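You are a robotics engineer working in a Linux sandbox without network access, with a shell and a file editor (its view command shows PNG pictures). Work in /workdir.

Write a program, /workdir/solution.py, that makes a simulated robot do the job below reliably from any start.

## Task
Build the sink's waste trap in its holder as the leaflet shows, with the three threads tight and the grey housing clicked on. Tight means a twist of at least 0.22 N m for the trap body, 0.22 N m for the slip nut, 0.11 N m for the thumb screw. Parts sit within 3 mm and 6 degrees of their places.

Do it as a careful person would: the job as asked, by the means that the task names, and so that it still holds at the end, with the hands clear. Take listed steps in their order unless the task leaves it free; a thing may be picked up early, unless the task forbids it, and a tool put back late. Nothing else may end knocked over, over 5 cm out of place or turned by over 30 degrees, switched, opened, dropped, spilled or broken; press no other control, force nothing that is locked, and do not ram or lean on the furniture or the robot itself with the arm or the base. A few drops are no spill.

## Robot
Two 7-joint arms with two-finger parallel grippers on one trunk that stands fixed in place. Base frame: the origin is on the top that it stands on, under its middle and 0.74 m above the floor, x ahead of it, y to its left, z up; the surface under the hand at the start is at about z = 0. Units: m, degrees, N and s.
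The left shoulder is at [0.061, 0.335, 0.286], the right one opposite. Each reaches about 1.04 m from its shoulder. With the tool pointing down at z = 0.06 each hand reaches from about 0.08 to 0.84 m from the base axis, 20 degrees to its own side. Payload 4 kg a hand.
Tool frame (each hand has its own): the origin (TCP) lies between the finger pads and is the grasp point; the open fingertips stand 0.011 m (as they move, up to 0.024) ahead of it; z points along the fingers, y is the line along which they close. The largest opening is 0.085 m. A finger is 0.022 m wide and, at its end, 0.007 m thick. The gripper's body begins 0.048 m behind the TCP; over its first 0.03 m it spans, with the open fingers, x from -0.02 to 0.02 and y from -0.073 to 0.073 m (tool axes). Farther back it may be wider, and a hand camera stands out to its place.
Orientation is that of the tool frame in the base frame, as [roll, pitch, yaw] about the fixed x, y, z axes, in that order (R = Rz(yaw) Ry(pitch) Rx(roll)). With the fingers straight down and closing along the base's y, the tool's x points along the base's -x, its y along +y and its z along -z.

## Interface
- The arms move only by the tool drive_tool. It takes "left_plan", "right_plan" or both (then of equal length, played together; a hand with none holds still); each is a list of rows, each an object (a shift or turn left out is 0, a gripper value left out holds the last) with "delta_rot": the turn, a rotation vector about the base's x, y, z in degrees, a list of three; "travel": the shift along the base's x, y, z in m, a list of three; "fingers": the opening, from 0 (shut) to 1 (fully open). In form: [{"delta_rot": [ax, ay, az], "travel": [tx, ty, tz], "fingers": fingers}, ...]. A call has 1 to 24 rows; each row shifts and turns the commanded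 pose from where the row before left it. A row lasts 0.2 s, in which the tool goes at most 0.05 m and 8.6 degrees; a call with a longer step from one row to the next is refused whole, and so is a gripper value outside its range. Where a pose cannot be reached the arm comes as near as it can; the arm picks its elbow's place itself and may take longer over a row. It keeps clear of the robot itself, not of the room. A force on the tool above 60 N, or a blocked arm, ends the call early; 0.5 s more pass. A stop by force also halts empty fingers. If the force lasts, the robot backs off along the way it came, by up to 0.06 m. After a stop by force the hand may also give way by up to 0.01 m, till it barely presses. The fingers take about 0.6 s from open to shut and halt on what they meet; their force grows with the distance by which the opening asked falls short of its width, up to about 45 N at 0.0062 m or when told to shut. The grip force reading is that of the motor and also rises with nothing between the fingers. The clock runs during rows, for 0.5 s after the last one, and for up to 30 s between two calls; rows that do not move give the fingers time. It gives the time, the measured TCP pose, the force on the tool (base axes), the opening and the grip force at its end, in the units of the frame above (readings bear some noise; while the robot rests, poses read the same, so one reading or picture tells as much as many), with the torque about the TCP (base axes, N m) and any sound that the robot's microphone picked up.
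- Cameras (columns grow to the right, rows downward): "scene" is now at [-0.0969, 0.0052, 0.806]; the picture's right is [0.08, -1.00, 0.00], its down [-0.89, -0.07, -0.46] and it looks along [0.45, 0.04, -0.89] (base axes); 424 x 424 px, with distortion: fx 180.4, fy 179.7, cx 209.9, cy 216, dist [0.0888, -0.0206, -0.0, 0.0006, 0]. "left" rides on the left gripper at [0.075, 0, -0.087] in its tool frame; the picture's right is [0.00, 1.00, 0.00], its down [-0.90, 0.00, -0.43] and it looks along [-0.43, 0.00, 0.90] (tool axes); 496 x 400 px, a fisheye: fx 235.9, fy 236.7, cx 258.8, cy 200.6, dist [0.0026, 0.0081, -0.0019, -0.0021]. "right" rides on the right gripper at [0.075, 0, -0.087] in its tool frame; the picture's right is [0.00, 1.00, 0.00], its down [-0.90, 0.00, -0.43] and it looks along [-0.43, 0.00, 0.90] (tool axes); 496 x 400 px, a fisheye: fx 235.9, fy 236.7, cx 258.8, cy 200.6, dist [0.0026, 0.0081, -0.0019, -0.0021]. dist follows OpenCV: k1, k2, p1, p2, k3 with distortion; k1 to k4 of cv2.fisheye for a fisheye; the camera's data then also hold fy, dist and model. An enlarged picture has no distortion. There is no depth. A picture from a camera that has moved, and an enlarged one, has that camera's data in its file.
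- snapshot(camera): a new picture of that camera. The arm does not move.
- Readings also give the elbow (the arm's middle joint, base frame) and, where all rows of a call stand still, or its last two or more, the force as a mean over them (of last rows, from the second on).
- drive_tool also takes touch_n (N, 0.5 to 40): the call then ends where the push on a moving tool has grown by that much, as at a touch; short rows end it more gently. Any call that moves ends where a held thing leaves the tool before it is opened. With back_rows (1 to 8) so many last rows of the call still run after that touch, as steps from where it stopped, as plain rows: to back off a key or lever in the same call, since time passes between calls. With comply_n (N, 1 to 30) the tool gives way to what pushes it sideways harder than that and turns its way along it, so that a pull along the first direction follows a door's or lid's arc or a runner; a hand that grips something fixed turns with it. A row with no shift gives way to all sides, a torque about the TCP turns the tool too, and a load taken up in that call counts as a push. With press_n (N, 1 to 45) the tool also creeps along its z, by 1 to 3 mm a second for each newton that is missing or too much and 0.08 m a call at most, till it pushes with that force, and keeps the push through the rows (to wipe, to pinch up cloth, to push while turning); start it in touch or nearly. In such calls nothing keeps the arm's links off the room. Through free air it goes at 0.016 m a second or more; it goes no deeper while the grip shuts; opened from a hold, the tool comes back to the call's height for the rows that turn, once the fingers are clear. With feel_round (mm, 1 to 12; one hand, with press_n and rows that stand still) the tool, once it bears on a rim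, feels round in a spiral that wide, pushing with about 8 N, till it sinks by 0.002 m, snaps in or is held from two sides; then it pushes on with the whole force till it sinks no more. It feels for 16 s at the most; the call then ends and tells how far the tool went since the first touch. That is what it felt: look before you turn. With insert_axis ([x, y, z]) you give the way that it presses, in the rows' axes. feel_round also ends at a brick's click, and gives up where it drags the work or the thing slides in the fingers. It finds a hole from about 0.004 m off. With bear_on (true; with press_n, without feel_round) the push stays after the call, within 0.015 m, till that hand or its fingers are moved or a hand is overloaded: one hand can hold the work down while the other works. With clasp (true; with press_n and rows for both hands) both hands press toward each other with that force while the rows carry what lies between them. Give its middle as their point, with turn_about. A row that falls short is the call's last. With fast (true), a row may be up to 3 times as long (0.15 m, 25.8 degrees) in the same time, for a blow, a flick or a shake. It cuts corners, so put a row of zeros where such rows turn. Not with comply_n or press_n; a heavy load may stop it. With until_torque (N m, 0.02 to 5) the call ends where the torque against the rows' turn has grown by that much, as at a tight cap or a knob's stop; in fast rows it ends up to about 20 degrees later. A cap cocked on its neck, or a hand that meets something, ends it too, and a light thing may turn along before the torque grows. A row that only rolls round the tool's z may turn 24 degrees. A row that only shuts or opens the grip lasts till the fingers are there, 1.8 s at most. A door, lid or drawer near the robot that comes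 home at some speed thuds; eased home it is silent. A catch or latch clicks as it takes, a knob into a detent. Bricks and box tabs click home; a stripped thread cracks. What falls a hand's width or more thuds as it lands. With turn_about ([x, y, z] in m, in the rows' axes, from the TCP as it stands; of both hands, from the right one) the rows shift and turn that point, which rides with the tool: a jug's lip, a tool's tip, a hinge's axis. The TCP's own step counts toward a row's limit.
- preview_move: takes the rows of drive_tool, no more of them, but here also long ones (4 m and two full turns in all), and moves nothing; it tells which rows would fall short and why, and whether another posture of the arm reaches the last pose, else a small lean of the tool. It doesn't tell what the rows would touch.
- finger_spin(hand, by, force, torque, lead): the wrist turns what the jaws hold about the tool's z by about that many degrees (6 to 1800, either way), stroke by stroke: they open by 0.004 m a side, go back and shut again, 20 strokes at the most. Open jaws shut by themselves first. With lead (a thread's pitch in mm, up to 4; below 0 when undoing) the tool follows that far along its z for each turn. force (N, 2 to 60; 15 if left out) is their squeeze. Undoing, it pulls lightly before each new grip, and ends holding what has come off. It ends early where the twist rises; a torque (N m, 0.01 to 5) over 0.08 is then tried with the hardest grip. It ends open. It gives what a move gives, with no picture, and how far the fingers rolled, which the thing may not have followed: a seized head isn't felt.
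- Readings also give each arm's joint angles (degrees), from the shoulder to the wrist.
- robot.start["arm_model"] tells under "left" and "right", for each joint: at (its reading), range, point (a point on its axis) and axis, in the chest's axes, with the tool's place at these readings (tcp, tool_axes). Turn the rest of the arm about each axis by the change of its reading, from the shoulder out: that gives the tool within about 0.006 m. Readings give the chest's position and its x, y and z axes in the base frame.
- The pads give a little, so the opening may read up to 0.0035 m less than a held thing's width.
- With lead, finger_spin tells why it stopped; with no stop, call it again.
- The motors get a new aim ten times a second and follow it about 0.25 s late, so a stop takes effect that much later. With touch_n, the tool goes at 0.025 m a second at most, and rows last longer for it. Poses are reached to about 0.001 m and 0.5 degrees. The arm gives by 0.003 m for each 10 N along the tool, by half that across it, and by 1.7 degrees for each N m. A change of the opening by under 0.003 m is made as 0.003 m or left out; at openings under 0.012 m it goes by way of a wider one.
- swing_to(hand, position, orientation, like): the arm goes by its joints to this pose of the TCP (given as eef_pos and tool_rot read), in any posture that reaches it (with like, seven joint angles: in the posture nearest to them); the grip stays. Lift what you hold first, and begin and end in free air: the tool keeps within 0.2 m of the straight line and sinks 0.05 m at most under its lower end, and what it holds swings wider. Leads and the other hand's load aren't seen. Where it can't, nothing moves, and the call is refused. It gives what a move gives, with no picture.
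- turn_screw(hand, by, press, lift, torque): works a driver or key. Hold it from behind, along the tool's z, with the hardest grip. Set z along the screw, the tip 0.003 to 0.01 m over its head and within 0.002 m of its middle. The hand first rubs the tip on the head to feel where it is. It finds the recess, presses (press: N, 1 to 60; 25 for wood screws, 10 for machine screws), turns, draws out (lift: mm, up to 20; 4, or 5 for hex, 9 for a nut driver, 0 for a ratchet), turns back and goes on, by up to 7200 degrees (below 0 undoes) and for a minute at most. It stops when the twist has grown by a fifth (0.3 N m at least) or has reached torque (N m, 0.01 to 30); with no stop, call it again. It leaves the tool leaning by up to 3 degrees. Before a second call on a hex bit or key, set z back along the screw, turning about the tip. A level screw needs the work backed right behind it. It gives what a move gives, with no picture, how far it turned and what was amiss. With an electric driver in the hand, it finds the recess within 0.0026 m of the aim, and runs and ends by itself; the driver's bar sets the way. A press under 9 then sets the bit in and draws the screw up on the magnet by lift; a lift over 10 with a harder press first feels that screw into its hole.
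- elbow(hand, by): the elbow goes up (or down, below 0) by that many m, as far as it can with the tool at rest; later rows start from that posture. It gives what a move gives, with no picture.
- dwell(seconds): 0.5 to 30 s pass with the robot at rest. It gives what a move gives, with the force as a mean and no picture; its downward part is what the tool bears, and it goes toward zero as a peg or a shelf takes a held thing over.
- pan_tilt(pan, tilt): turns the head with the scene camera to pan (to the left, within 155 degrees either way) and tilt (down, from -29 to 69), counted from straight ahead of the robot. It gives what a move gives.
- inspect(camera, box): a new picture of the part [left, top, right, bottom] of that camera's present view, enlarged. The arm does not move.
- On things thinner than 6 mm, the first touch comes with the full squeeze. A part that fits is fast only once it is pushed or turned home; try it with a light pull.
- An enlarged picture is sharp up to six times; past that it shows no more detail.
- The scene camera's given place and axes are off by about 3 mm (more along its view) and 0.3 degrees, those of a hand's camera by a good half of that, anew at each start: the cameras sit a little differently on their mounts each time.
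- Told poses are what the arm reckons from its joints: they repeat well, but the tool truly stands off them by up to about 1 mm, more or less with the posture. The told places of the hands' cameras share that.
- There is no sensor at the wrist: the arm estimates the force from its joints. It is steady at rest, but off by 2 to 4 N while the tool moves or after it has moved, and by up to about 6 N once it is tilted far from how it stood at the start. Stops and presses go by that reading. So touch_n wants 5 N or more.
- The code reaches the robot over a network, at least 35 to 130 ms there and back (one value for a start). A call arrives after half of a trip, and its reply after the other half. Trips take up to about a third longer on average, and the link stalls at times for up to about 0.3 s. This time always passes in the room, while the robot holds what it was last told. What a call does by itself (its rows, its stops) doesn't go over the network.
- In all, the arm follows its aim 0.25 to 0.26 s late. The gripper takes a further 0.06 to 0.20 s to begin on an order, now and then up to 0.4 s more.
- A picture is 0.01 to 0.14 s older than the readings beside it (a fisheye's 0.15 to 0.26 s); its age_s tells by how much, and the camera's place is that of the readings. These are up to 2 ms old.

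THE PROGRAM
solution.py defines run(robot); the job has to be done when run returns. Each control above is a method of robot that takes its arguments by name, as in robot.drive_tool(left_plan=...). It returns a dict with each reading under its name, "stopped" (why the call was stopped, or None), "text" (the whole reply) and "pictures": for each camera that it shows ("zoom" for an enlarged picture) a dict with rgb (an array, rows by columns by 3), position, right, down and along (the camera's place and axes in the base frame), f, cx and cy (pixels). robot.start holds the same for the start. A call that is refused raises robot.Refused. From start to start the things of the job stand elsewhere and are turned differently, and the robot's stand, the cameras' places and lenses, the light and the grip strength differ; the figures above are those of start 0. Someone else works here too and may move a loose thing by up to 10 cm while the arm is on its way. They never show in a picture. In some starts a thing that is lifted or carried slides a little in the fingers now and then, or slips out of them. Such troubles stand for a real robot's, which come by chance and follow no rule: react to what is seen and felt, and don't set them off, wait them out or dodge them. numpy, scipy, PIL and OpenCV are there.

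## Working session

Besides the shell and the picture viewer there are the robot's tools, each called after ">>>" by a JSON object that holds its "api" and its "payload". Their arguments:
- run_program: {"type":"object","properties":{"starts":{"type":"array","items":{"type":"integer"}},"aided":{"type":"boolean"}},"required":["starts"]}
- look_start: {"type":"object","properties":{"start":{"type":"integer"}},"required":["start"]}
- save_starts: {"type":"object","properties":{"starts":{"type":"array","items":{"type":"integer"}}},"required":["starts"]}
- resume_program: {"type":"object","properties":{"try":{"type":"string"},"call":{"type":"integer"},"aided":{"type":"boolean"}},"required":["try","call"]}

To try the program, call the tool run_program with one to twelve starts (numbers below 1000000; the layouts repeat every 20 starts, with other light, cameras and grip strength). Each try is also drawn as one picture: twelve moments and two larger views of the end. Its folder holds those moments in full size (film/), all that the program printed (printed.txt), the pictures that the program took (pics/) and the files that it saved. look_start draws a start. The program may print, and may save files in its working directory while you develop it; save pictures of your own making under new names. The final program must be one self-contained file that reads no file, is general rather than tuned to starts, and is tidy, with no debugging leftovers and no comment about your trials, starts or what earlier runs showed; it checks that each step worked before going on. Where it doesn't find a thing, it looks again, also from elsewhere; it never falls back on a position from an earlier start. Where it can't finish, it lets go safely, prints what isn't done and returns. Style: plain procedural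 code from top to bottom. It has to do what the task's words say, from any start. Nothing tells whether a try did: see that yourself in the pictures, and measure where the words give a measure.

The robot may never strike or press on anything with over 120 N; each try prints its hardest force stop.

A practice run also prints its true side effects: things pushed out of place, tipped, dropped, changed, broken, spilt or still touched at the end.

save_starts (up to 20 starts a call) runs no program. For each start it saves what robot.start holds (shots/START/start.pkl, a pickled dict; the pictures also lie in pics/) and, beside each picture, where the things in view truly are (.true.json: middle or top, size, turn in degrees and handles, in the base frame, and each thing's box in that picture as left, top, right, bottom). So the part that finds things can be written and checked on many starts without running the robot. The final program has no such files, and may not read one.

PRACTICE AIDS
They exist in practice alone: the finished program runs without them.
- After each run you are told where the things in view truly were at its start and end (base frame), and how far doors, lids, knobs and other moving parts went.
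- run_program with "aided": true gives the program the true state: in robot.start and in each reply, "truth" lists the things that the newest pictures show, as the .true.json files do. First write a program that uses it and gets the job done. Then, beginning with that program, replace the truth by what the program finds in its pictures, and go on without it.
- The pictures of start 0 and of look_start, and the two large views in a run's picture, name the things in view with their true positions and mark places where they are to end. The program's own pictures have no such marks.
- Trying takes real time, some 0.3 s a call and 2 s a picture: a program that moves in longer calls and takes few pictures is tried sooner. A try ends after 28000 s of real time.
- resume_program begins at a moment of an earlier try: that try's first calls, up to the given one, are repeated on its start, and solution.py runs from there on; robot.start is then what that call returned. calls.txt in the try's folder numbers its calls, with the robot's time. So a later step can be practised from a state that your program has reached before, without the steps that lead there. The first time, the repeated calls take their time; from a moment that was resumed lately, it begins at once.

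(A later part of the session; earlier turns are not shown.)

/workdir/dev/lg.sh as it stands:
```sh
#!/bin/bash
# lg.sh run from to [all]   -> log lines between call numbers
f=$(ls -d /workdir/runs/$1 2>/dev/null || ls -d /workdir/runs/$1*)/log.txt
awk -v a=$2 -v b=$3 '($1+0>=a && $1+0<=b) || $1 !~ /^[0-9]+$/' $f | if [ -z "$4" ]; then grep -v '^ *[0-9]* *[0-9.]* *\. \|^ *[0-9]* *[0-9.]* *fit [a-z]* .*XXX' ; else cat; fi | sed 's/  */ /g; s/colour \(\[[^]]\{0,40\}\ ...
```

```bash
cd /workdir/dev; W=170 ./lg.sh 049_start4 191 300 | grep -v '> \|missing\|< look\|!! [psrl]' | head -40;  W=170 ./lg.sh 048_start18 193 260 all | grep -v '> \|missing\|< look\|!! [psrl]\|swing\|inspec' | head -40; ls ../runs/049_start4/v02[0-3]*.jpg | tr '\n' ' '
```

```text
 191 400.1 resumed /workdir/runs/047_start4/job_0191_seal.pkl
 194 406.9 fit1 seal q=0.58 [294.9 -98.7 70.4] tilt 18.9 yaw -1 | TRUE [291.0 -97.0 70.0] tilt 32 yaw -94.0 z [49.0 92.0] err [3.8 -2.3 2.3]
 203 427.7 fit2 seal q=0.81 [290.8 -96.4 68.6] tilt 31.6 yaw 6 | TRUE [291.0 -97.0 70.0] tilt 32 yaw -94.0 z [49.0 92.0] err [-1.1 1.0 0.3]
 207 438.9 fit1 seal q=0.81 [290.8 -96.7 68.6] tilt 31.6 yaw 6 | TRUE [291.0 -97.0 70.0] tilt 32 yaw -94.0 z [49.0 92.0] err [-1.1 0.7 0.3]
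 211 445.9 !! install: the fingers did not get hold of the seal
 216 457.1 fit1 seal q=0.69 [298.0 -100.0 58.9] tilt 8.2 yaw 0 | TRUE [293.0 -98.0 72.0] tilt 19 yaw -84.0 z [57.0 86.0] err [4.9 -1.7 -11.1]
 225 478.7 fit1 tube q=0.68 [220.9 -197.8 0.0] tilt 0.0 yaw 0 | TRUE [220.0 -198.0 30.0] tilt 0 yaw 54.0 z [0.0 60.0] err [0.9 0.2 0.0]
 233 491.0 DROP tube [288.8 -114.6 94.3] tilt 0.1 yaw -0
 235 493.7 !! install: injected drop 
 240 500.2 fit1 tube q=0.09 [296.9 -96.1 80.4] tilt 0.0 yaw 0 | TRUE [280.0 -185.0 18.0] tilt 90 yaw 118.0 z [-16.0 53.0] err [16.9 88.9 92.4]
 249 520.9 fit2 tube q=0.52 [290.7 -76.1 59.2] tilt 81.3 yaw -90 | TRUE [280.0 -185.0 18.0] tilt 90 yaw 118.0 z [-16.0 53.0] err [10.7 79.2 45.8]
 249 520.9 fit2 tube q=0.52 [290.6 -76.1 59.4] tilt 81.3 yaw -120 | TRUE [280.0 -185.0 18.0] tilt 90 yaw 118.0 z [-16.0 53.0] err [10.6 79.2 45.9]
 249 520.9 fit2 tube q=0.64 [301.5 -81.5 24.3] tilt 81.2 yaw -31 | TRUE [280.0 -185.0 18.0] tilt 90 yaw 118.0 z [-16.0 53.0] err [21.4 73.9 10.9]
 249 520.9 fit2 tube q=0.64 [300.9 -81.6 23.7] tilt 81.2 yaw -18 | TRUE [280.0 -185.0 18.0] tilt 90 yaw 118.0 z [-16.0 53.0] err [20.8 73.8 10.3]
 253 541.6 fit1 body q=0.62 [388.8 -140.2 28.4] tilt 90.1 yaw 158 | TRUE [390.0 -95.0 26.0] tilt 90 yaw 158.0 z [-8.0 60.0] err [14.0 -7.1 2.3]
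 265 568.1 held body q=0.78 [290.7 329.9 40.8] tilt 0.7 yaw 118 moved [0.4 -0.0 0.6] | TRUE [284.0 344.0 82.0] tilt 0 yaw 118.0 z [41.0 123.0] err [6.2 -14.0 -0.2]
 270 577.1 fit1 body q=0.73 [290.2 330.7 -0.0] tilt 0.0 yaw 118 | TRUE [284.0 345.0 41.0] tilt 0 yaw 117.0 z [0.0 82.0] err [6.2 -14.3 -0.0]
 270 577.1 !! install: no hand can get at the tube 
 277 599.3 fit1 tube q=0.00 [287.8 -97.9 58.0] tilt 0.0 yaw 0 | TRUE [280.0 -185.0 18.0] tilt 90 yaw 118.0 z [-16.0 53.0] err [7.8 87.1 70.0]
 283 605.0 fit2 tube q=0.54 [290.7 -76.8 54.5] tilt 81.3 yaw -90 | TRUE [280.0 -185.0 18.0] tilt 90 yaw 118.0 z [-16.0 53.0] err [10.7 78.6 41.0]
 283 605.0 fit2 tube q=0.56 [292.9 -77.9 47.4] tilt 81.3 yaw -39 | TRUE [280.0 -185.0 18.0] tilt 90 yaw 118.0 z [-16.0 53.0] err [13.0 77.5 33.9]
 283 605.0 fit2 tube q=0.56 [292.9 -77.9 47.3] tilt 81.3 yaw -42 | TRUE [280.0 -185.0 18.0] tilt 90 yaw 118.0 z [-16.0 53.0] err [13.0 77.5 33.8]
 283 605.0 fit2 tube q=0.56 [290.4 -78.3 44.3] tilt 81.3 yaw -13 | TRUE [280.0 -185.0 18.0] tilt 90 yaw 118.0 z [-16.0 53.0] err [10.5 77.0 30.8]
 292 637.6 fit1 tube q=0.19 [279.0 -81.4 47.3] tilt 81.3 yaw -10 | TRUE [280.0 -185.0 18.0] tilt 90 yaw 118.0 z [-16.0 53.0] err [14.6 78.4 33.8]
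 292 637.6 !! install: the tube is not where it was seen 
 297 648.9 fit1 tube q=0.11 [296.0 -102.6 55.7] tilt 0.0 yaw 0 | TRUE [280.0 -185.0 18.0] tilt 90 yaw 118.0 z [-16.0 53.0] err [16.0 82.4 67.7]
 193 391.4 resumed /workdir/runs/047_start18/job_0193_seal.pkl
 200 411.8 . snapsh - {'camera': 'left'}
 201 411.8 found seal [235.5 196.2 0.0] tilt 0.0 yaw 0
 207 419.0 fit2 seal q=0.84 [235.5 196.6 7.4] tilt 13.8 yaw 1 | TRUE [236.0 197.0 8.0] tilt 14 yaw -86.0 z [-2.0 19.0] err [-0.7 0.0 1.3]
 215 441.4 fit1 seal q=0.81 [235.3 196.9 7.4] tilt 13.8 yaw 1 | TRUE [236.0 197.0 8.0] tilt 14 yaw -86.0 z [-2.0 19.0] err [-0.9 0.3 1.3]
 222 452.5 !! install: the fingers did not get hold of the seal
 231 477.2 . snapsh - {'camera': 'left'}
 232 477.2 found seal [234.7 194.4 0.0] tilt 0.0 yaw 0
 238 484.3 fit2 seal q=0.84 [235.4 194.6 4.5] tilt 9.4 yaw 1 | TRUE [236.0 194.0 7.0] tilt 10 yaw -86.0 z [-1.0 14.0] err [-0.7 0.9 -0.6]
 247 514.4 fit1 seal q=0.84 [234.7 194.6 4.5] tilt 9.4 yaw 1 | TRUE [236.0 194.0 7.0] tilt 10 yaw -86.0 z [-1.0 14.0] err [-1.4 0.9 -0.6]
 254 525.7 !! install: the fingers did not get hold of the seal
../runs/049_start4/v0203_seal.jpg ../runs/049_start4/v0203_seal_b.jpg ../runs/049_start4/v0207_seal.jpg ../runs/049_start4/v0216_seal.jpg ../runs/049_start4/v0225_tube.jpg 
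```

```bash
cd /workdir/dev; ls; wc -l p*.py log.py; cat build.sh; cat inject.txt resume.txt
```

```text
aid.py
bak
build.sh
c1.py
c2.py
c3.py
core.py
dbg.py
e1.py
e10.py
e11.py
e13.py
e14.py
e15.py
e16.py
e17.py
e18.py
e19.py
e2.py
e20.py
e21.py
e22.py
e23.py
e24.py
e25.py
e26.py
e27.py
e28.py
e3.py
e4.py
e5.py
e6.py
e7.py
e8.py
e9.py
ed.py
ex.py
ey.py
f1.py
g1.py
g2.py
g3.py
g4.py
grid.py
inject.txt
k0.py
lg.sh
lib.py
lib0.py
log.py
mont.py
mount0_left.npy
mount0_right.npy
p1.py
p2.py
p3.py
p4.py
p5.py
p6.py
p7.py
q1.py
resume.txt
s1.py
s2.py
s3.py
s4.py
s5.py
s6.py
sb.sh
t1.py
t2.py
t3.py
t4.py
t5.py
t6.py
u1.py
u2.py
u3.py
u4.py
u5.py
   321 p1.py
   278 p2.py
   134 p3.py
   354 p4.py
   349 p5.py
   458 p6.py
   351 p7.py
   156 log.py
  2401 total
#!/bin/bash
# build.sh [extra files...]
cd /workdir/dev; cat p[0-9].py "$@" > ../solution.py; cat p[0-9].py dbg.py > core.py; python3 -m py_compile ../solution.py
1 cup seal tube body pipe washer nut housing gasket strainer screw
/workdir/runs/047*
```

```bash
cd /workdir/dev; cat p1.py p2.py
```

```text
"""Builds the waste trap in its holder, in the order of the leaflet.

Every part is a solid of revolution whose edges are fitted to the pictures: first in the
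head camera, then from straight above in a hand camera, and again while it is held.
Lengths are in m and angles in degrees; the parts' profiles are in mm.
"""
import warnings
from contextlib import suppress

import cv2
import numpy as np
from scipy import ndimage
from scipy.spatial.transform import Rotation

HANDS = ('left', 'right')
SIDE = {'left': 1, 'right': -1}
X, Y, Z = np.eye(3)
MM = 0.001

job = {}
warnings.filterwarnings('ignore', message='Gimbal lock')


class Setback(Exception):
    """A move or a step did not come off."""


# ---------------------------------------------------------------- poses

def first(option):
    return option[0]


def turn(axis, degrees=1.0):
    return Rotation.from_rotvec(np.asarray(axis, float) * degrees, degrees=True).as_matrix()


def unit(v):
    return v / (np.linalg.norm(v, axis=-1, keepdims=True) + 1e-12)


def norm(v):
    return float(np.linalg.norm(v))


def wrap(angle, period=360.0):
    return (angle + period / 2) % period - period / 2


def heading(v):
    return float(np.degrees(np.arctan2(v[1], v[0])))


def angle_between(a, b):
    return float(np.degrees(np.arccos(np.clip(unit(a) @ unit(b), -1, 1))))


def frame(position=(0, 0, 0), axes=np.eye(3)):
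    pose = np.eye(4)
    pose[:3, :3], pose[:3, 3] = axes, position
    return pose


def apply(pose, points):
    return np.asarray(points) @ pose[:3, :3].T + pose[:3, 3]


def shifted(pose, shift):
    return frame(pose[:3, 3] + shift, pose[:3, :3])


def inverse(pose):
    return frame(-pose[:3, :3].T @ pose[:3, 3], pose[:3, :3].T)


def aligning(a, b):
    """The smallest turn that takes direction a to direction b."""
    return turn(unit(np.cross(a, b)), angle_between(a, b))


def downward(yaw, pitch=0.0):
    """Tool axes with the fingers down, leaning by pitch to the camera's side."""
    return turn(Z, yaw) @ turn(Y, -pitch) @ np.diag([-1.0, 1.0, -1.0])


# ---------------------------------------------------------------- the robot's body

UPPER_ARM, FOREARM, WRIST = 0.4208, 0.3143, 0.3096
JOINT_LIMITS = np.array([168, 120, 168, 143, 168, 112, 166])
CAMERA_MOUNT = np.array([0.075, 0.0, -0.087])


def shoulder(hand):
    return np.array([0.06, 0.33 * SIDE[hand], 0.2857])


def joint_signs(hand):
    s = SIDE[hand]
    return np.array([-s, 1, s, 1, s, 1, s])


def about_z(degrees):
    c, s = np.cos(np.radians(degrees)), np.sin(np.radians(degrees))
    return np.array([[c, -s, 0], [s, c, 0], [0, 0, 1]])


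def about_y(degrees):
    c, s = np.cos(np.radians(degrees)), np.sin(np.radians(degrees))
    return np.array([[c, 0, s], [0, 1, 0], [-s, 0, c]])


def forward(hand, joints):
    """Elbow, wrist and tool pose at these joint angles."""
    a = joints * joint_signs(hand)
    upper = about_z(a[0]) @ about_y(a[1]) @ about_z(a[2])
    lower = upper @ about_y(a[3])
    axes = lower @ about_z(a[4]) @ about_y(a[5]) @ about_z(a[6] + 180)
    elbow = shoulder(hand) + UPPER_ARM * upper[:, 2]
    wrist = elbow + FOREARM * lower[:, 2]
    return elbow, wrist, frame(wrist + WRIST * axes[:, 2], axes)


def ball_joint(axes):
    """Both sets of z-y-z angles that give these axes."""
    sweep = heading(axes[:, 2])
    bend = angle_between(axes[:, 2], Z)
    roll = heading((about_y(-bend) @ about_z(-sweep) @ axes)[:, 0])
    return np.array([sweep, bend, roll]), wrap(np.array([sweep + 180, -bend, roll + 180]))


def solve_arm(hand, pose, swivel=0.0, near=None):
    """Joint angles for a tool pose, the elbow swivelled from straight up; None if out of reach."""
    reach = pose[:3, 3] - WRIST * pose[:3, 2] - shoulder(hand)
    cosine = (reach @ reach - UPPER_ARM ** 2 - FOREARM ** 2) / (2 * UPPER_ARM * FOREARM)
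    if not -1 < cosine < 0.96:
        return None
    bend = np.degrees(np.arccos(cosine))
    lead = heading([UPPER_ARM + FOREARM * cosine, FOREARM * np.sqrt(1 - cosine ** 2)])
    upper = about_z(heading(reach)) @ about_y(angle_between(reach, Z) - lead)
    if swivel:
        upper = turn(unit(reach), swivel) @ upper
    rest = (upper @ about_y(bend)).T @ pose[:3, :3] @ about_z(180)
    near = np.zeros(7) if near is None else near
    options = [np.r_[a, bend, ball_joint(rest)[0]] * joint_signs(hand) for a in ball_joint(upper)]
    options = [q for q in options if (np.abs(q) < JOINT_LIMITS).all()]
    weights = np.array([0.5, 1, 2, 1, 2, 1, 0.5])
    return min(options, key=lambda q: weights @ np.abs(q - near), default=None)


def tip_reach(width):
    """How far the fingertips stand ahead of the TCP at this opening."""
    return 0.011 + 0.93 * (np.sqrt(0.05715 ** 2 - (width / 2 - 0.005) ** 2) - 0.043)


def gripper_balls(width):
    """The gripper with its cameras as balls (x, y, z, radius) in the tool's frame."""
    tip, half = tip_reach(width), width / 2
    balls = [(0, 0, -z, 0.039) for z in (0.125, 0.15, 0.175)]
    balls += [(0, y, -z, 0.021) for y in (-0.02, 0, 0.02) for z in (0.071, 0.09)]
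    balls += [(0.082, 0, -0.099, 0.019), (0.055, 0, -0.112, 0.010)]
    balls += [(-0.040, y, -z, 0.016) for y in (-0.007, 0.007) for z in (0.094, 0.11)]
    balls += [(0.062, y, -0.15, 0.021) for y in (-0.028, 0, 0.028)]
    for s in (-1, 1):
        for x in (-0.0075, 0, 0.0075):
            balls += [(x, s * (half + 0.004), tip - 0.004, 0.004)]
        for x in (-0.0045, 0.0045):
            balls += [(x, s * (half + 0.007), tip - z, 0.007) for z in (0.013, 0.023, 0.033)]
        knuckle = np.array([0, s * (half + 0.021), tip - 0.052, 0.013])
        hinge = np.array([0, s * 0.058, -0.068 - 0.2 * width, 0.013])
        balls += [knuckle + (hinge - knuckle) * k for k in (0, 0.33, 0.67, 1)]
        balls += [(0, s * (half + 0.006), tip - 0.048, 0.010)]
    return np.array(balls, float)


def placed(pose, balls):
    return np.c_[apply(pose, balls[:, :3]), balls[:, 3]]


def rod(a, b, radius):
    count = int(norm(np.subtract(b, a)) / (0.7 * radius)) + 2
    return np.c_[np.linspace(a, b, count), np.full(count, radius)]


def arm_balls(hand, joints):
    elbow, wrist, tool = forward(hand, joints)
    start = shoulder(hand) + 0.3 * (elbow - shoulder(hand))
    return np.vstack([rod(start, elbow, 0.062), rod(elbow, wrist, 0.055),
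                      rod(wrist, apply(tool, [0, 0, -0.2]), 0.045)])


def fixed_posts():
    """The arms' bases and the head's pole as upright cylinders (x, y, radius, bottom, top)."""
    posts = [(0.06, y, 0.048, 0, 0.34) for y in (0.33, -0.33)]
    posts += [(0, 0, 0.052, 0, 0.046), (0, 0, 0.04, 0, 0.15)]
    posts += [(0.061, y, 0.015, 0.089, 0.108) for y in (-0.016, 0, 0.016)]
    posts += [(x, 0, 0.031, 0.089, 0.108) for x in (0.04, -0.05, -0.09)]
    posts += [(0.025 - 0.2 * z, 0, 0.036, z - 0.05, z + 0.05) for z in np.arange(0.16, 0.7, 0.1)]
    return np.array(posts + [(-0.11, 0, 0.07, 0.7, 0.92)])


def gap_to_posts(balls, posts):
    low, high = balls[:, :3].min(0) - 0.1, balls[:, :3].max(0) + 0.1
    reach = posts[:, 2:3]
    posts = posts[((posts[:, :2] + reach > low[:2]) & (posts[:, :2] - reach < high[:2])).all(1) & (posts[:, 4] > low[2])]
    if not len(posts):
        return 0.04
    side = np.hypot(balls[:, :1] - posts[:, 0], balls[:, 1:2] - posts[:, 1]) - posts[:, 2]
    over = np.maximum(balls[:, 2:3] - posts[:, 4], posts[:, 3] - balls[:, 2:3])
    apart = np.hypot(np.maximum(side, 0), np.maximum(over, 0)) + np.minimum(np.maximum(side, over), 0)
    return float((apart - balls[:, 3:4]).min())


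def gap_to_balls(a, b):
    return float((np.linalg.norm(a[:, None, :3] - b[:, :3], axis=2) - a[:, 3:4] - b[:, 3]).min())


def other(hand):
    return HANDS[hand == 'left']


def body_balls(hand):
    """One arm with its gripper as it stands."""
    return np.vstack([arm_balls(hand, joints_of(hand)),
                      placed(tool_of(hand), gripper_balls(width_of(hand)))])


def arm_gap(hand, joints, tool_balls, posts, idle):
    """The room that a posture leaves to the things, the table, the idle arm and its own upper arm."""
    arm = arm_balls(hand, joints)
    elbow, _, tool = forward(hand, joints)
    ends = placed(tool, tool_balls)
    own = SIDE[hand] * posts[:, 1] == 0.33
    bulky = np.vstack([arm, ends[tool_balls[:, 2] < -0.06]])
    return min(gap_to_posts(ends, posts), gap_to_posts(arm, posts[~own]) - 0.005,
               gap_to_posts(arm[len(arm) // 2:], posts[own]) - 0.005,
               gap_to_balls(bulky, idle) - 0.02, (bulky[:, 2] - bulky[:, 3]).min(),
               gap_to_balls(ends, rod(shoulder(hand), elbow, 0.06)) - 0.005)


# ---------------------------------------------------------------- readings and moves

def act(name, **arguments):
    try:
        reply = getattr(job['robot'], name)(**arguments)
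    except job['robot'].Refused as reason:
        raise Setback(f'{name} was refused: {reason}')
    job['now'] = {**job['now'], **reply}
    return reply


def tool_of(hand):
    now = job['now']
    axes = Rotation.from_euler('xyz', now[hand + '_tool_rot'], degrees=True).as_matrix()
    return frame(now[hand + '_eef_pos'], axes)


def joints_of(hand):
    return np.array(job['now'][hand + '_joint angles'], float)


def width_of(hand):
    return job['now'][hand + '_gripper_width']


def force_on(hand):
    return np.array(job['now'][hand + '_wrist_force'])


def drive(hand, rows, **options):
    return act('drive_tool', **{hand + '_plan': rows}, **options)


def move(hand, pose, step=0.03, rest=0, **options):
    """Goes to a pose in a straight line; gives the reason if it was stopped."""
    now = tool_of(hand)
    shift = pose[:3, 3] - now[:3, 3]
    twist = Rotation.from_matrix(pose[:3, :3] @ now[:3, :3].T).as_rotvec(degrees=True)
    count = int(max(norm(shift) / step, norm(twist) / 7)) + 1
    rows = [{'travel': (shift / count).tolist(), 'delta_rot': (twist / count).tolist()}] * count
    rows += [{'travel': [0, 0, 0]}] * rest
    for k in range(0, len(rows), 24):
        stopped = drive(hand, rows[k:k + 24], **options)['stopped']
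        if stopped:
            return stopped
    return None


def settle(hand, pose, within=0.35 * MM, step=0.02):
    """Goes to a pose in free air and corrects until the reading agrees."""
    free = force_on(hand)
    for _ in range(5):
        now = tool_of(hand)
        error = pose[:3, 3] - now[:3, 3]
        if norm(error * [1, 1, 0.5]) < within and norm(pose[:3, :3] - now[:3, :3]) < 0.01:
            return
        aim = shifted(pose, -0.3 * error) if norm(error) < 1.5 * MM else pose
        stopped = move(hand, aim, step, rest=3)
        if stopped:
            raise Setback(f'the hand was stopped: {stopped}')
        if norm(force_on(hand) - free) > 7 and norm(force_on(hand)) > norm(free):
            break
    if norm(pose[:3, 3] - tool_of(hand)[:3, 3]) > 3 * MM:
        raise Setback('the hand did not get to its place')


def set_fingers(hand, width):
    drive(hand, [{'fingers': float(np.clip(width / 0.085, 0, 1))}])


def swing(hand, joints, pose=None):
    """Goes to a posture by the joints; gives whether the robot took the order."""
    pose = forward(hand, joints)[2] if pose is None else pose
    angles = Rotation.from_matrix(pose[:3, :3]).as_euler('xyz', degrees=True)
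    try:
        reply = act('swing_to', hand=hand, position=pose[:3, 3].tolist(),
                    orientation=angles.tolist(), like=joints.tolist())
    except Setback:
        return False
    if reply['stopped']:
        raise Setback(f"the arm was stopped: {reply['stopped']}")
    return True

# ---------------------------------------------------------------- pictures

def view_of(picture, camera):
    """A picture with its camera's pose, corrected by what is known of the mount."""
    told = frame(picture['position'], np.array([picture[k] for k in ('right', 'down', 'along')], float).T)
    told[:3, :3] = Rotation.from_matrix(told[:3, :3]).as_matrix()
    return {'told': told, 'pose': told @ job['mount'][camera], 'camera': camera,
            'f': np.array([picture['f'], picture.get('fy', picture['f'])], float),
            'middle': np.array([picture['cx'], picture['cy']], float),
            'model': picture.get('model'), 'dist': picture.get('dist'),
            'rgb': np.asarray(picture['rgb'], np.float32), 'boxes': ()}


def project(view, points):
    local = (points - view['pose'][:3, 3]) @ view['pose'][:3, :3]
    flat, depth, k = local[..., :2], local[..., 2:], view['dist']
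    if view['model'] == 'fisheye':
        spread = np.linalg.norm(flat, axis=-1, keepdims=True) + 1e-12
        a = np.arctan2(spread, depth)
        flat = flat / spread * a * (1 + k[0] * a ** 2 + k[1] * a ** 4 + k[2] * a ** 6 + k[3] * a ** 8)
    else:
        flat = flat / np.maximum(depth, 1e-3)
        if k is not None:
            r2 = np.minimum((flat ** 2).sum(-1, keepdims=True), 3.0)
            flat = flat * (1 + k[0] * r2 + k[1] * r2 ** 2)
    return view['middle'] + view['f'] * flat


def in_picture(view, pixels, margin=2):
    height, width = view['rgb'].shape[:2]
    return ((pixels >= margin) & (pixels < (width - 1 - margin, height - 1 - margin))).all(-1)


def sample(image, pixels):
    flat = pixels.reshape(-1, 2).astype(np.float32)
    padded = np.resize(flat, (len(flat) // 1000 + 1, 1000, 2))
    values = cv2.remap(image, padded, None, cv2.INTER_LINEAR, borderMode=cv2.BORDER_REPLICATE)
    return values.reshape(-1, *image.shape[2:])[:len(flat)].reshape(*pixels.shape[:-1], *image.shape[2:])


def pixels_per_mm(view, point):
    return view['f'][0] * MM / max(0.02, (point - view['pose'][:3, 3]) @ view['pose'][:3, 2])


def snapshot(camera):
    return view_of(act('snapshot', camera=camera)['pictures'][camera], camera)


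def enlarge(camera, points, wide=None):
    """An enlarged picture that holds these points."""
    if wide is None:
        wide = job['lens'][camera]
        wide = dict(wide, pose=tool_of(camera) @ wide['on_tool'] @ job['mount'][camera])
    pixels = project(wide, np.asarray(points))
    size = np.array(wide['rgb'].shape[1::-1])
    half = min(max(np.ptp(pixels, axis=0).max() / 2, size[0] / 12), size.min() / 2 - 1)
    middle = np.clip((pixels.min(0) + pixels.max(0)) / 2, half, size - 1 - half)
    box = [int(round(v)) for v in (*(middle - half), *(middle + half))]
    return view_of(act('inspect', camera=camera, box=box)['pictures']['zoom'], camera)


def around(point, radius):
    return np.asarray(point) + radius * np.vstack([np.eye(3), -np.eye(3)])


# ---------------------------------------------------------------- edges of the parts

def solid(profile, faint=(), pose=np.eye(4)):
    """A solid of revolution from its (radius, height) corners, counter-clockwise, in mm."""
    corners = np.array(profile, float)
    cells = np.zeros((int(corners[:, 1].max() * 5) + 4, int(corners[:, 0].max() * 5) + 4), np.uint8)
    cv2.fillPoly(cells, [np.round(corners * 5).astype(np.int32)], 1, offset=(0, 1))
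    cells = cv2.erode(cells, cv2.getStructuringElement(cv2.MORPH_CROSS, (5, 5)))
    rims = [c * MM for i, c in enumerate(corners) if i not in faint and c[0] > 0]
    return {'corners': corners * MM, 'cells': cells.astype(bool), 'rims': rims, 'pose': pose}


def within_solid(body, points):
    column = (np.hypot(points[..., 0], points[..., 1]) * 5000 + 0.5).astype(int)
    row = (points[..., 2] * 5000 + 1.5).astype(int)
    rows, columns = body['cells'].shape
    return body['cells'][np.clip(row, 0, rows - 1), np.minimum(column, columns - 1)]


def ring_points(radius, height, count):
    a = np.arange(count) * 2 * np.pi / count
    return (np.c_[radius * np.cos(a), radius * np.sin(a), np.full(count, height)],
            np.c_[-np.sin(a), np.cos(a), np.zeros(count)])


def line_points(a, b, spacing):
    count = int(norm(b - a) / spacing) + 1
    share = (np.arange(count)[:, None] + 0.5) / count
    return a + share * (b - a), np.tile(unit(b - a), (count, 1))


def solid_edges(body, eye, spacing):
    """Points and directions along a solid's rims and along its outline as seen from eye."""
    edges = [ring_points(r, z, int(2 * np.pi * r / spacing) + 6) for r, z in body['rims']]
    for (r0, z0), (r1, z1) in zip(body['corners'], np.roll(body['corners'], -1, 0)):
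        if z1 - z0 < 2 * MM or min(r0, r1) == 0:
            continue
        cosine = (r0 + (r0 - r1) / (z1 - z0) * (z0 - eye[2])) / (norm(eye[:2]) + 1e-9)
        if abs(cosine) < 0.95:
            for side in (-1, 1):
                out = about_z(heading(eye) + side * np.degrees(np.arccos(cosine)))[:, 0]
                edges.append(line_points(r0 * out + z0 * Z, r1 * out + z1 * Z, spacing / 1.5))
    return edges


def finger_boxes(hand):
    """The fingers as boxes (pose, half sizes) that hide things from the cameras."""
    tool, half = tool_of(hand), width_of(hand) / 2
    tip = tip_reach(2 * half)
    boxes = [((0, s * (half + 0.007), tip - 0.022), (0.0112, 0.0072, 0.02)) for s in (-1, 1)]
    boxes += [((0, s * (half + 0.014), tip - 0.06), (0.014, 0.015, 0.018)) for s in (-1, 1)]
    boxes += [((0, 0, -0.07), (0.022, 0.05, 0.022))]
    return [(tool @ frame(middle), np.array(size)) for middle, size in boxes]


def within_things(points, things):
    inside = np.zeros(points.shape[:-1], bool)
    for name, pose in things:
        for body in SOLIDS[name]:
            inside |= within_solid(body, apply(inverse(pose @ body['pose']), points))
    return inside


def unhidden(points, eye, things, boxes):
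    """Which points can be seen from eye past these (name, pose) things and boxes."""
    steps = np.r_[0.6:6:0.6, 6:110:1.5] * MM
    seen = ~within_things(points[:, None] + unit(eye - points)[:, None] * steps[:, None], things).any(1)
    for pose, size in boxes:
        start, end = apply(inverse(pose), points), apply(inverse(pose), eye)
        way = end - start + 1e-9
        near, far = (-size - start) / way, (size - start) / way
        enter, leave = np.minimum(near, far).max(1), np.maximum(near, far).min(1)
        seen &= ~((enter < leave) & (leave > 0) & (enter < 1))
    return seen


def visible_edges(view, name, pose, others=(), spacing=1.5 * MM):
    """The part's edges that the view shows, as points and directions in the part's frame."""
    eye = view['pose'][:3, 3]
    points, ways = [], []
    for body in SOLIDS[name]:
        for p, w in solid_edges(body, apply(inverse(pose @ body['pose']), eye), spacing):
            points.append(apply(body['pose'], p))
            ways.append(w @ body['pose'][:3, :3].T)
    for a, b in STRAIGHT_EDGES.get(name, ()):
        p, w = line_points(a, b, spacing)
        points.append(p)
        ways.append(w)
    points, ways = np.vstack(points), np.vstack(ways)
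    world = apply(pose, points)
    seen = in_picture(view, project(view, world))
    seen[seen] = unhidden(world[seen], eye, [(name, pose), *others], view['boxes'])
    return points[seen], ways[seen]


def edge_normals(view, pose, points, ways):
    pixels = project(view, apply(pose, points))
    along = unit(project(view, apply(pose, points + 0.1 * MM * ways)) - pixels)
    return pixels, np.c_[-along[:, 1], along[:, 0]]


def gradients(view, blur):
    """Products of the picture's colour gradients, in units of their usual size."""
    blur = round(max(blur, 0.8) * 3) / 3
    if blur not in view:
        image = cv2.GaussianBlur(np.sqrt(view['rgb'] + 8), (0, 0), blur)
        gx, gy = cv2.Scharr(image, cv2.CV_32F, 1, 0), cv2.Scharr(image, cv2.CV_32F, 0, 1)
        products = np.dstack([(gx * gx).sum(2), (gx * gy).sum(2), (gy * gy).sum(2)])
        usual = np.percentile(products[::3, ::3, 0] + products[::3, ::3, 2], 40)
        view[blur] = products / np.float32(usual + (0.35 / blur) ** 2)
    return view[blur]


def edge_strength(products, pixels, normals):
    """How much more the picture changes across the given edges than along them."""
    xx, xy, yy = np.moveaxis(sample(products, pixels), -1, 0)
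    nx, ny = normals[..., 0], normals[..., 1]
    across = np.maximum(xx * nx * nx + 2 * xy * nx * ny + yy * ny * ny, 0)
    return np.maximum(np.sqrt(across) - 1.5 * np.sqrt(np.maximum(xx + yy - across, 0)), 0)


def edge_match(view, name, pose, shifts, blur, others=(), spacing=3 * MM):
    """How well the part's edges match the picture at each of these shifts, from 0 to 1."""
    points, ways = visible_edges(view, name, pose, others, spacing)
    if len(points) < 12:
        return np.zeros(len(shifts))
    normals = edge_normals(view, pose, points, ways)[1]
    products = gradients(view, blur * pixels_per_mm(view, pose[:3, 3]))
    pixels = project(view, apply(pose, points) + shifts[:, None])
    strength = edge_strength(products, pixels, normals) * in_picture(view, pixels)
    return (strength / (strength + 5)).mean(1)


def best_shift(views, name, pose, shifts, others):
    scores = sum(edge_match(view, name, pose, shifts, 0.8, others) for view in views)
    return float(scores.max()), shifted(pose, shifts[scores.argmax()])


def lattice(across, along, reach, step):
    """Shifts along two directions, up to reach."""
    a, b = np.meshgrid(*[np.arange(-int(reach / step), int(reach / step) + 1) * step] * 2)
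    inside = np.hypot(a, b) <= reach * 1.05
    return a[inside][:, None] * across + b[inside][:, None] * along


def edge_peaks(view, pixels, normals, span, scale):
    """Along each normal, the offsets in pixels at which the picture has an edge, with weights."""
    offsets = np.arange(-span, span + 0.1, 0.5)
    along = np.c_[normals[:, 1], -normals[:, 0]]
    products = gradients(view, 0.12 * scale)
    lines = pixels[:, None] + offsets[:, None] * normals[:, None]
    strength = np.mean([edge_strength(products, lines + s * scale * along[:, None], normals[:, None])
                        for s in (-0.4, 0, 0.4)], 0) * in_picture(view, lines)
    before, here, after = strength[:, :-2], strength[:, 1:-1], strength[:, 2:]
    peak = (here > before) & (here >= after) & (here > 1.2)
    exact = offsets[1:-1] + 0.25 * (after - before) / np.maximum(2 * here - before - after, 1e-6)
    weights = peak * here ** 2 / (here ** 2 + 25)
    best = np.argsort(-weights, axis=1)[:, :8]
    return np.take_along_axis(exact * peak, best, 1), np.take_along_axis(weights, best, 1)


def nudged(pose, change, pivot):
    """A pose shifted by change[:3] and turned by change[3:] about pivot."""
    axes = turn(change[3:])
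    return frame(pivot + axes @ (pose[:3, 3] - pivot) + change[:3], axes @ pose[:3, :3])


def solve_edges(rates, offsets, weights, widths):
    """The change of the unknowns that lays the edges on the peaks, from wide to narrow."""
    change, stiffness = np.zeros(rates.shape[1]), 0.5 * np.eye(rates.shape[1])
    for width in np.repeat(widths.T, 6, 0):
        miss = offsets - (rates @ change)[:, None]
        share = weights * np.exp(-0.5 * (miss / width[..., None]) ** 2)
        total = share.sum(1) + 1e-9
        trust = total / (total + 0.1) / width ** 2
        aim = (share * offsets).sum(1) / total
        change = np.linalg.solve(rates.T @ (rates * trust[:, None]) + stiffness, rates.T @ (trust * aim))
    return change, total / (total + 0.1)


def edge_terms(view, pose, edges, freedoms, pivot, width):
    """For each edge point: how the freedoms move it, the picture's edges near it, and how far to heed them."""
    scale = pixels_per_mm(view, pivot)
    pixels, normals = edge_normals(view, pose, *edges)
    rates = np.array([((project(view, apply(nudged(pose, 0.1 * f, pivot), edges[0])) - pixels) * normals).sum(1) * 10
                      for f in freedoms]).T
    offsets, weights = edge_peaks(view, pixels, normals, max(3.0, (2.5 * width + 0.5) * scale), scale)
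    widths = np.maximum(np.geomspace(width, max(width / 2.5, 0.18), 4) * scale, 0.6)
    return rates, offsets, weights, np.tile(widths, (len(pixels), 1))


def refine(views, name, pose, freedoms, others=(), slack=1.0):
    """Fits the pose to the edges along the given freedoms; gives the share that matched and the pose."""
    quality = 0.0
    for width in (slack, slack / 2.5, 0.25):
        edges = [visible_edges(view, name, pose, others) for view in views]
        if min(len(points) for points, _ in edges) < 20:
            return 0.0, pose
        pivot = apply(pose, edges[0][0].mean(0) * Z)
        terms = [edge_terms(view, pose, seen, freedoms, pivot, width) for view, seen in zip(views, edges)]
        change, matched = solve_edges(*map(np.vstack, zip(*terms)))
        pose, quality = nudged(pose, change @ np.array(freedoms), pivot), float(matched.mean())
    return quality, pose


def slides(*directions):
    return [np.r_[d * MM, 0, 0, 0] for d in directions]


def tilts(*axes):
    return [np.r_[0, 0, 0, a * 2.0] for a in axes]
```

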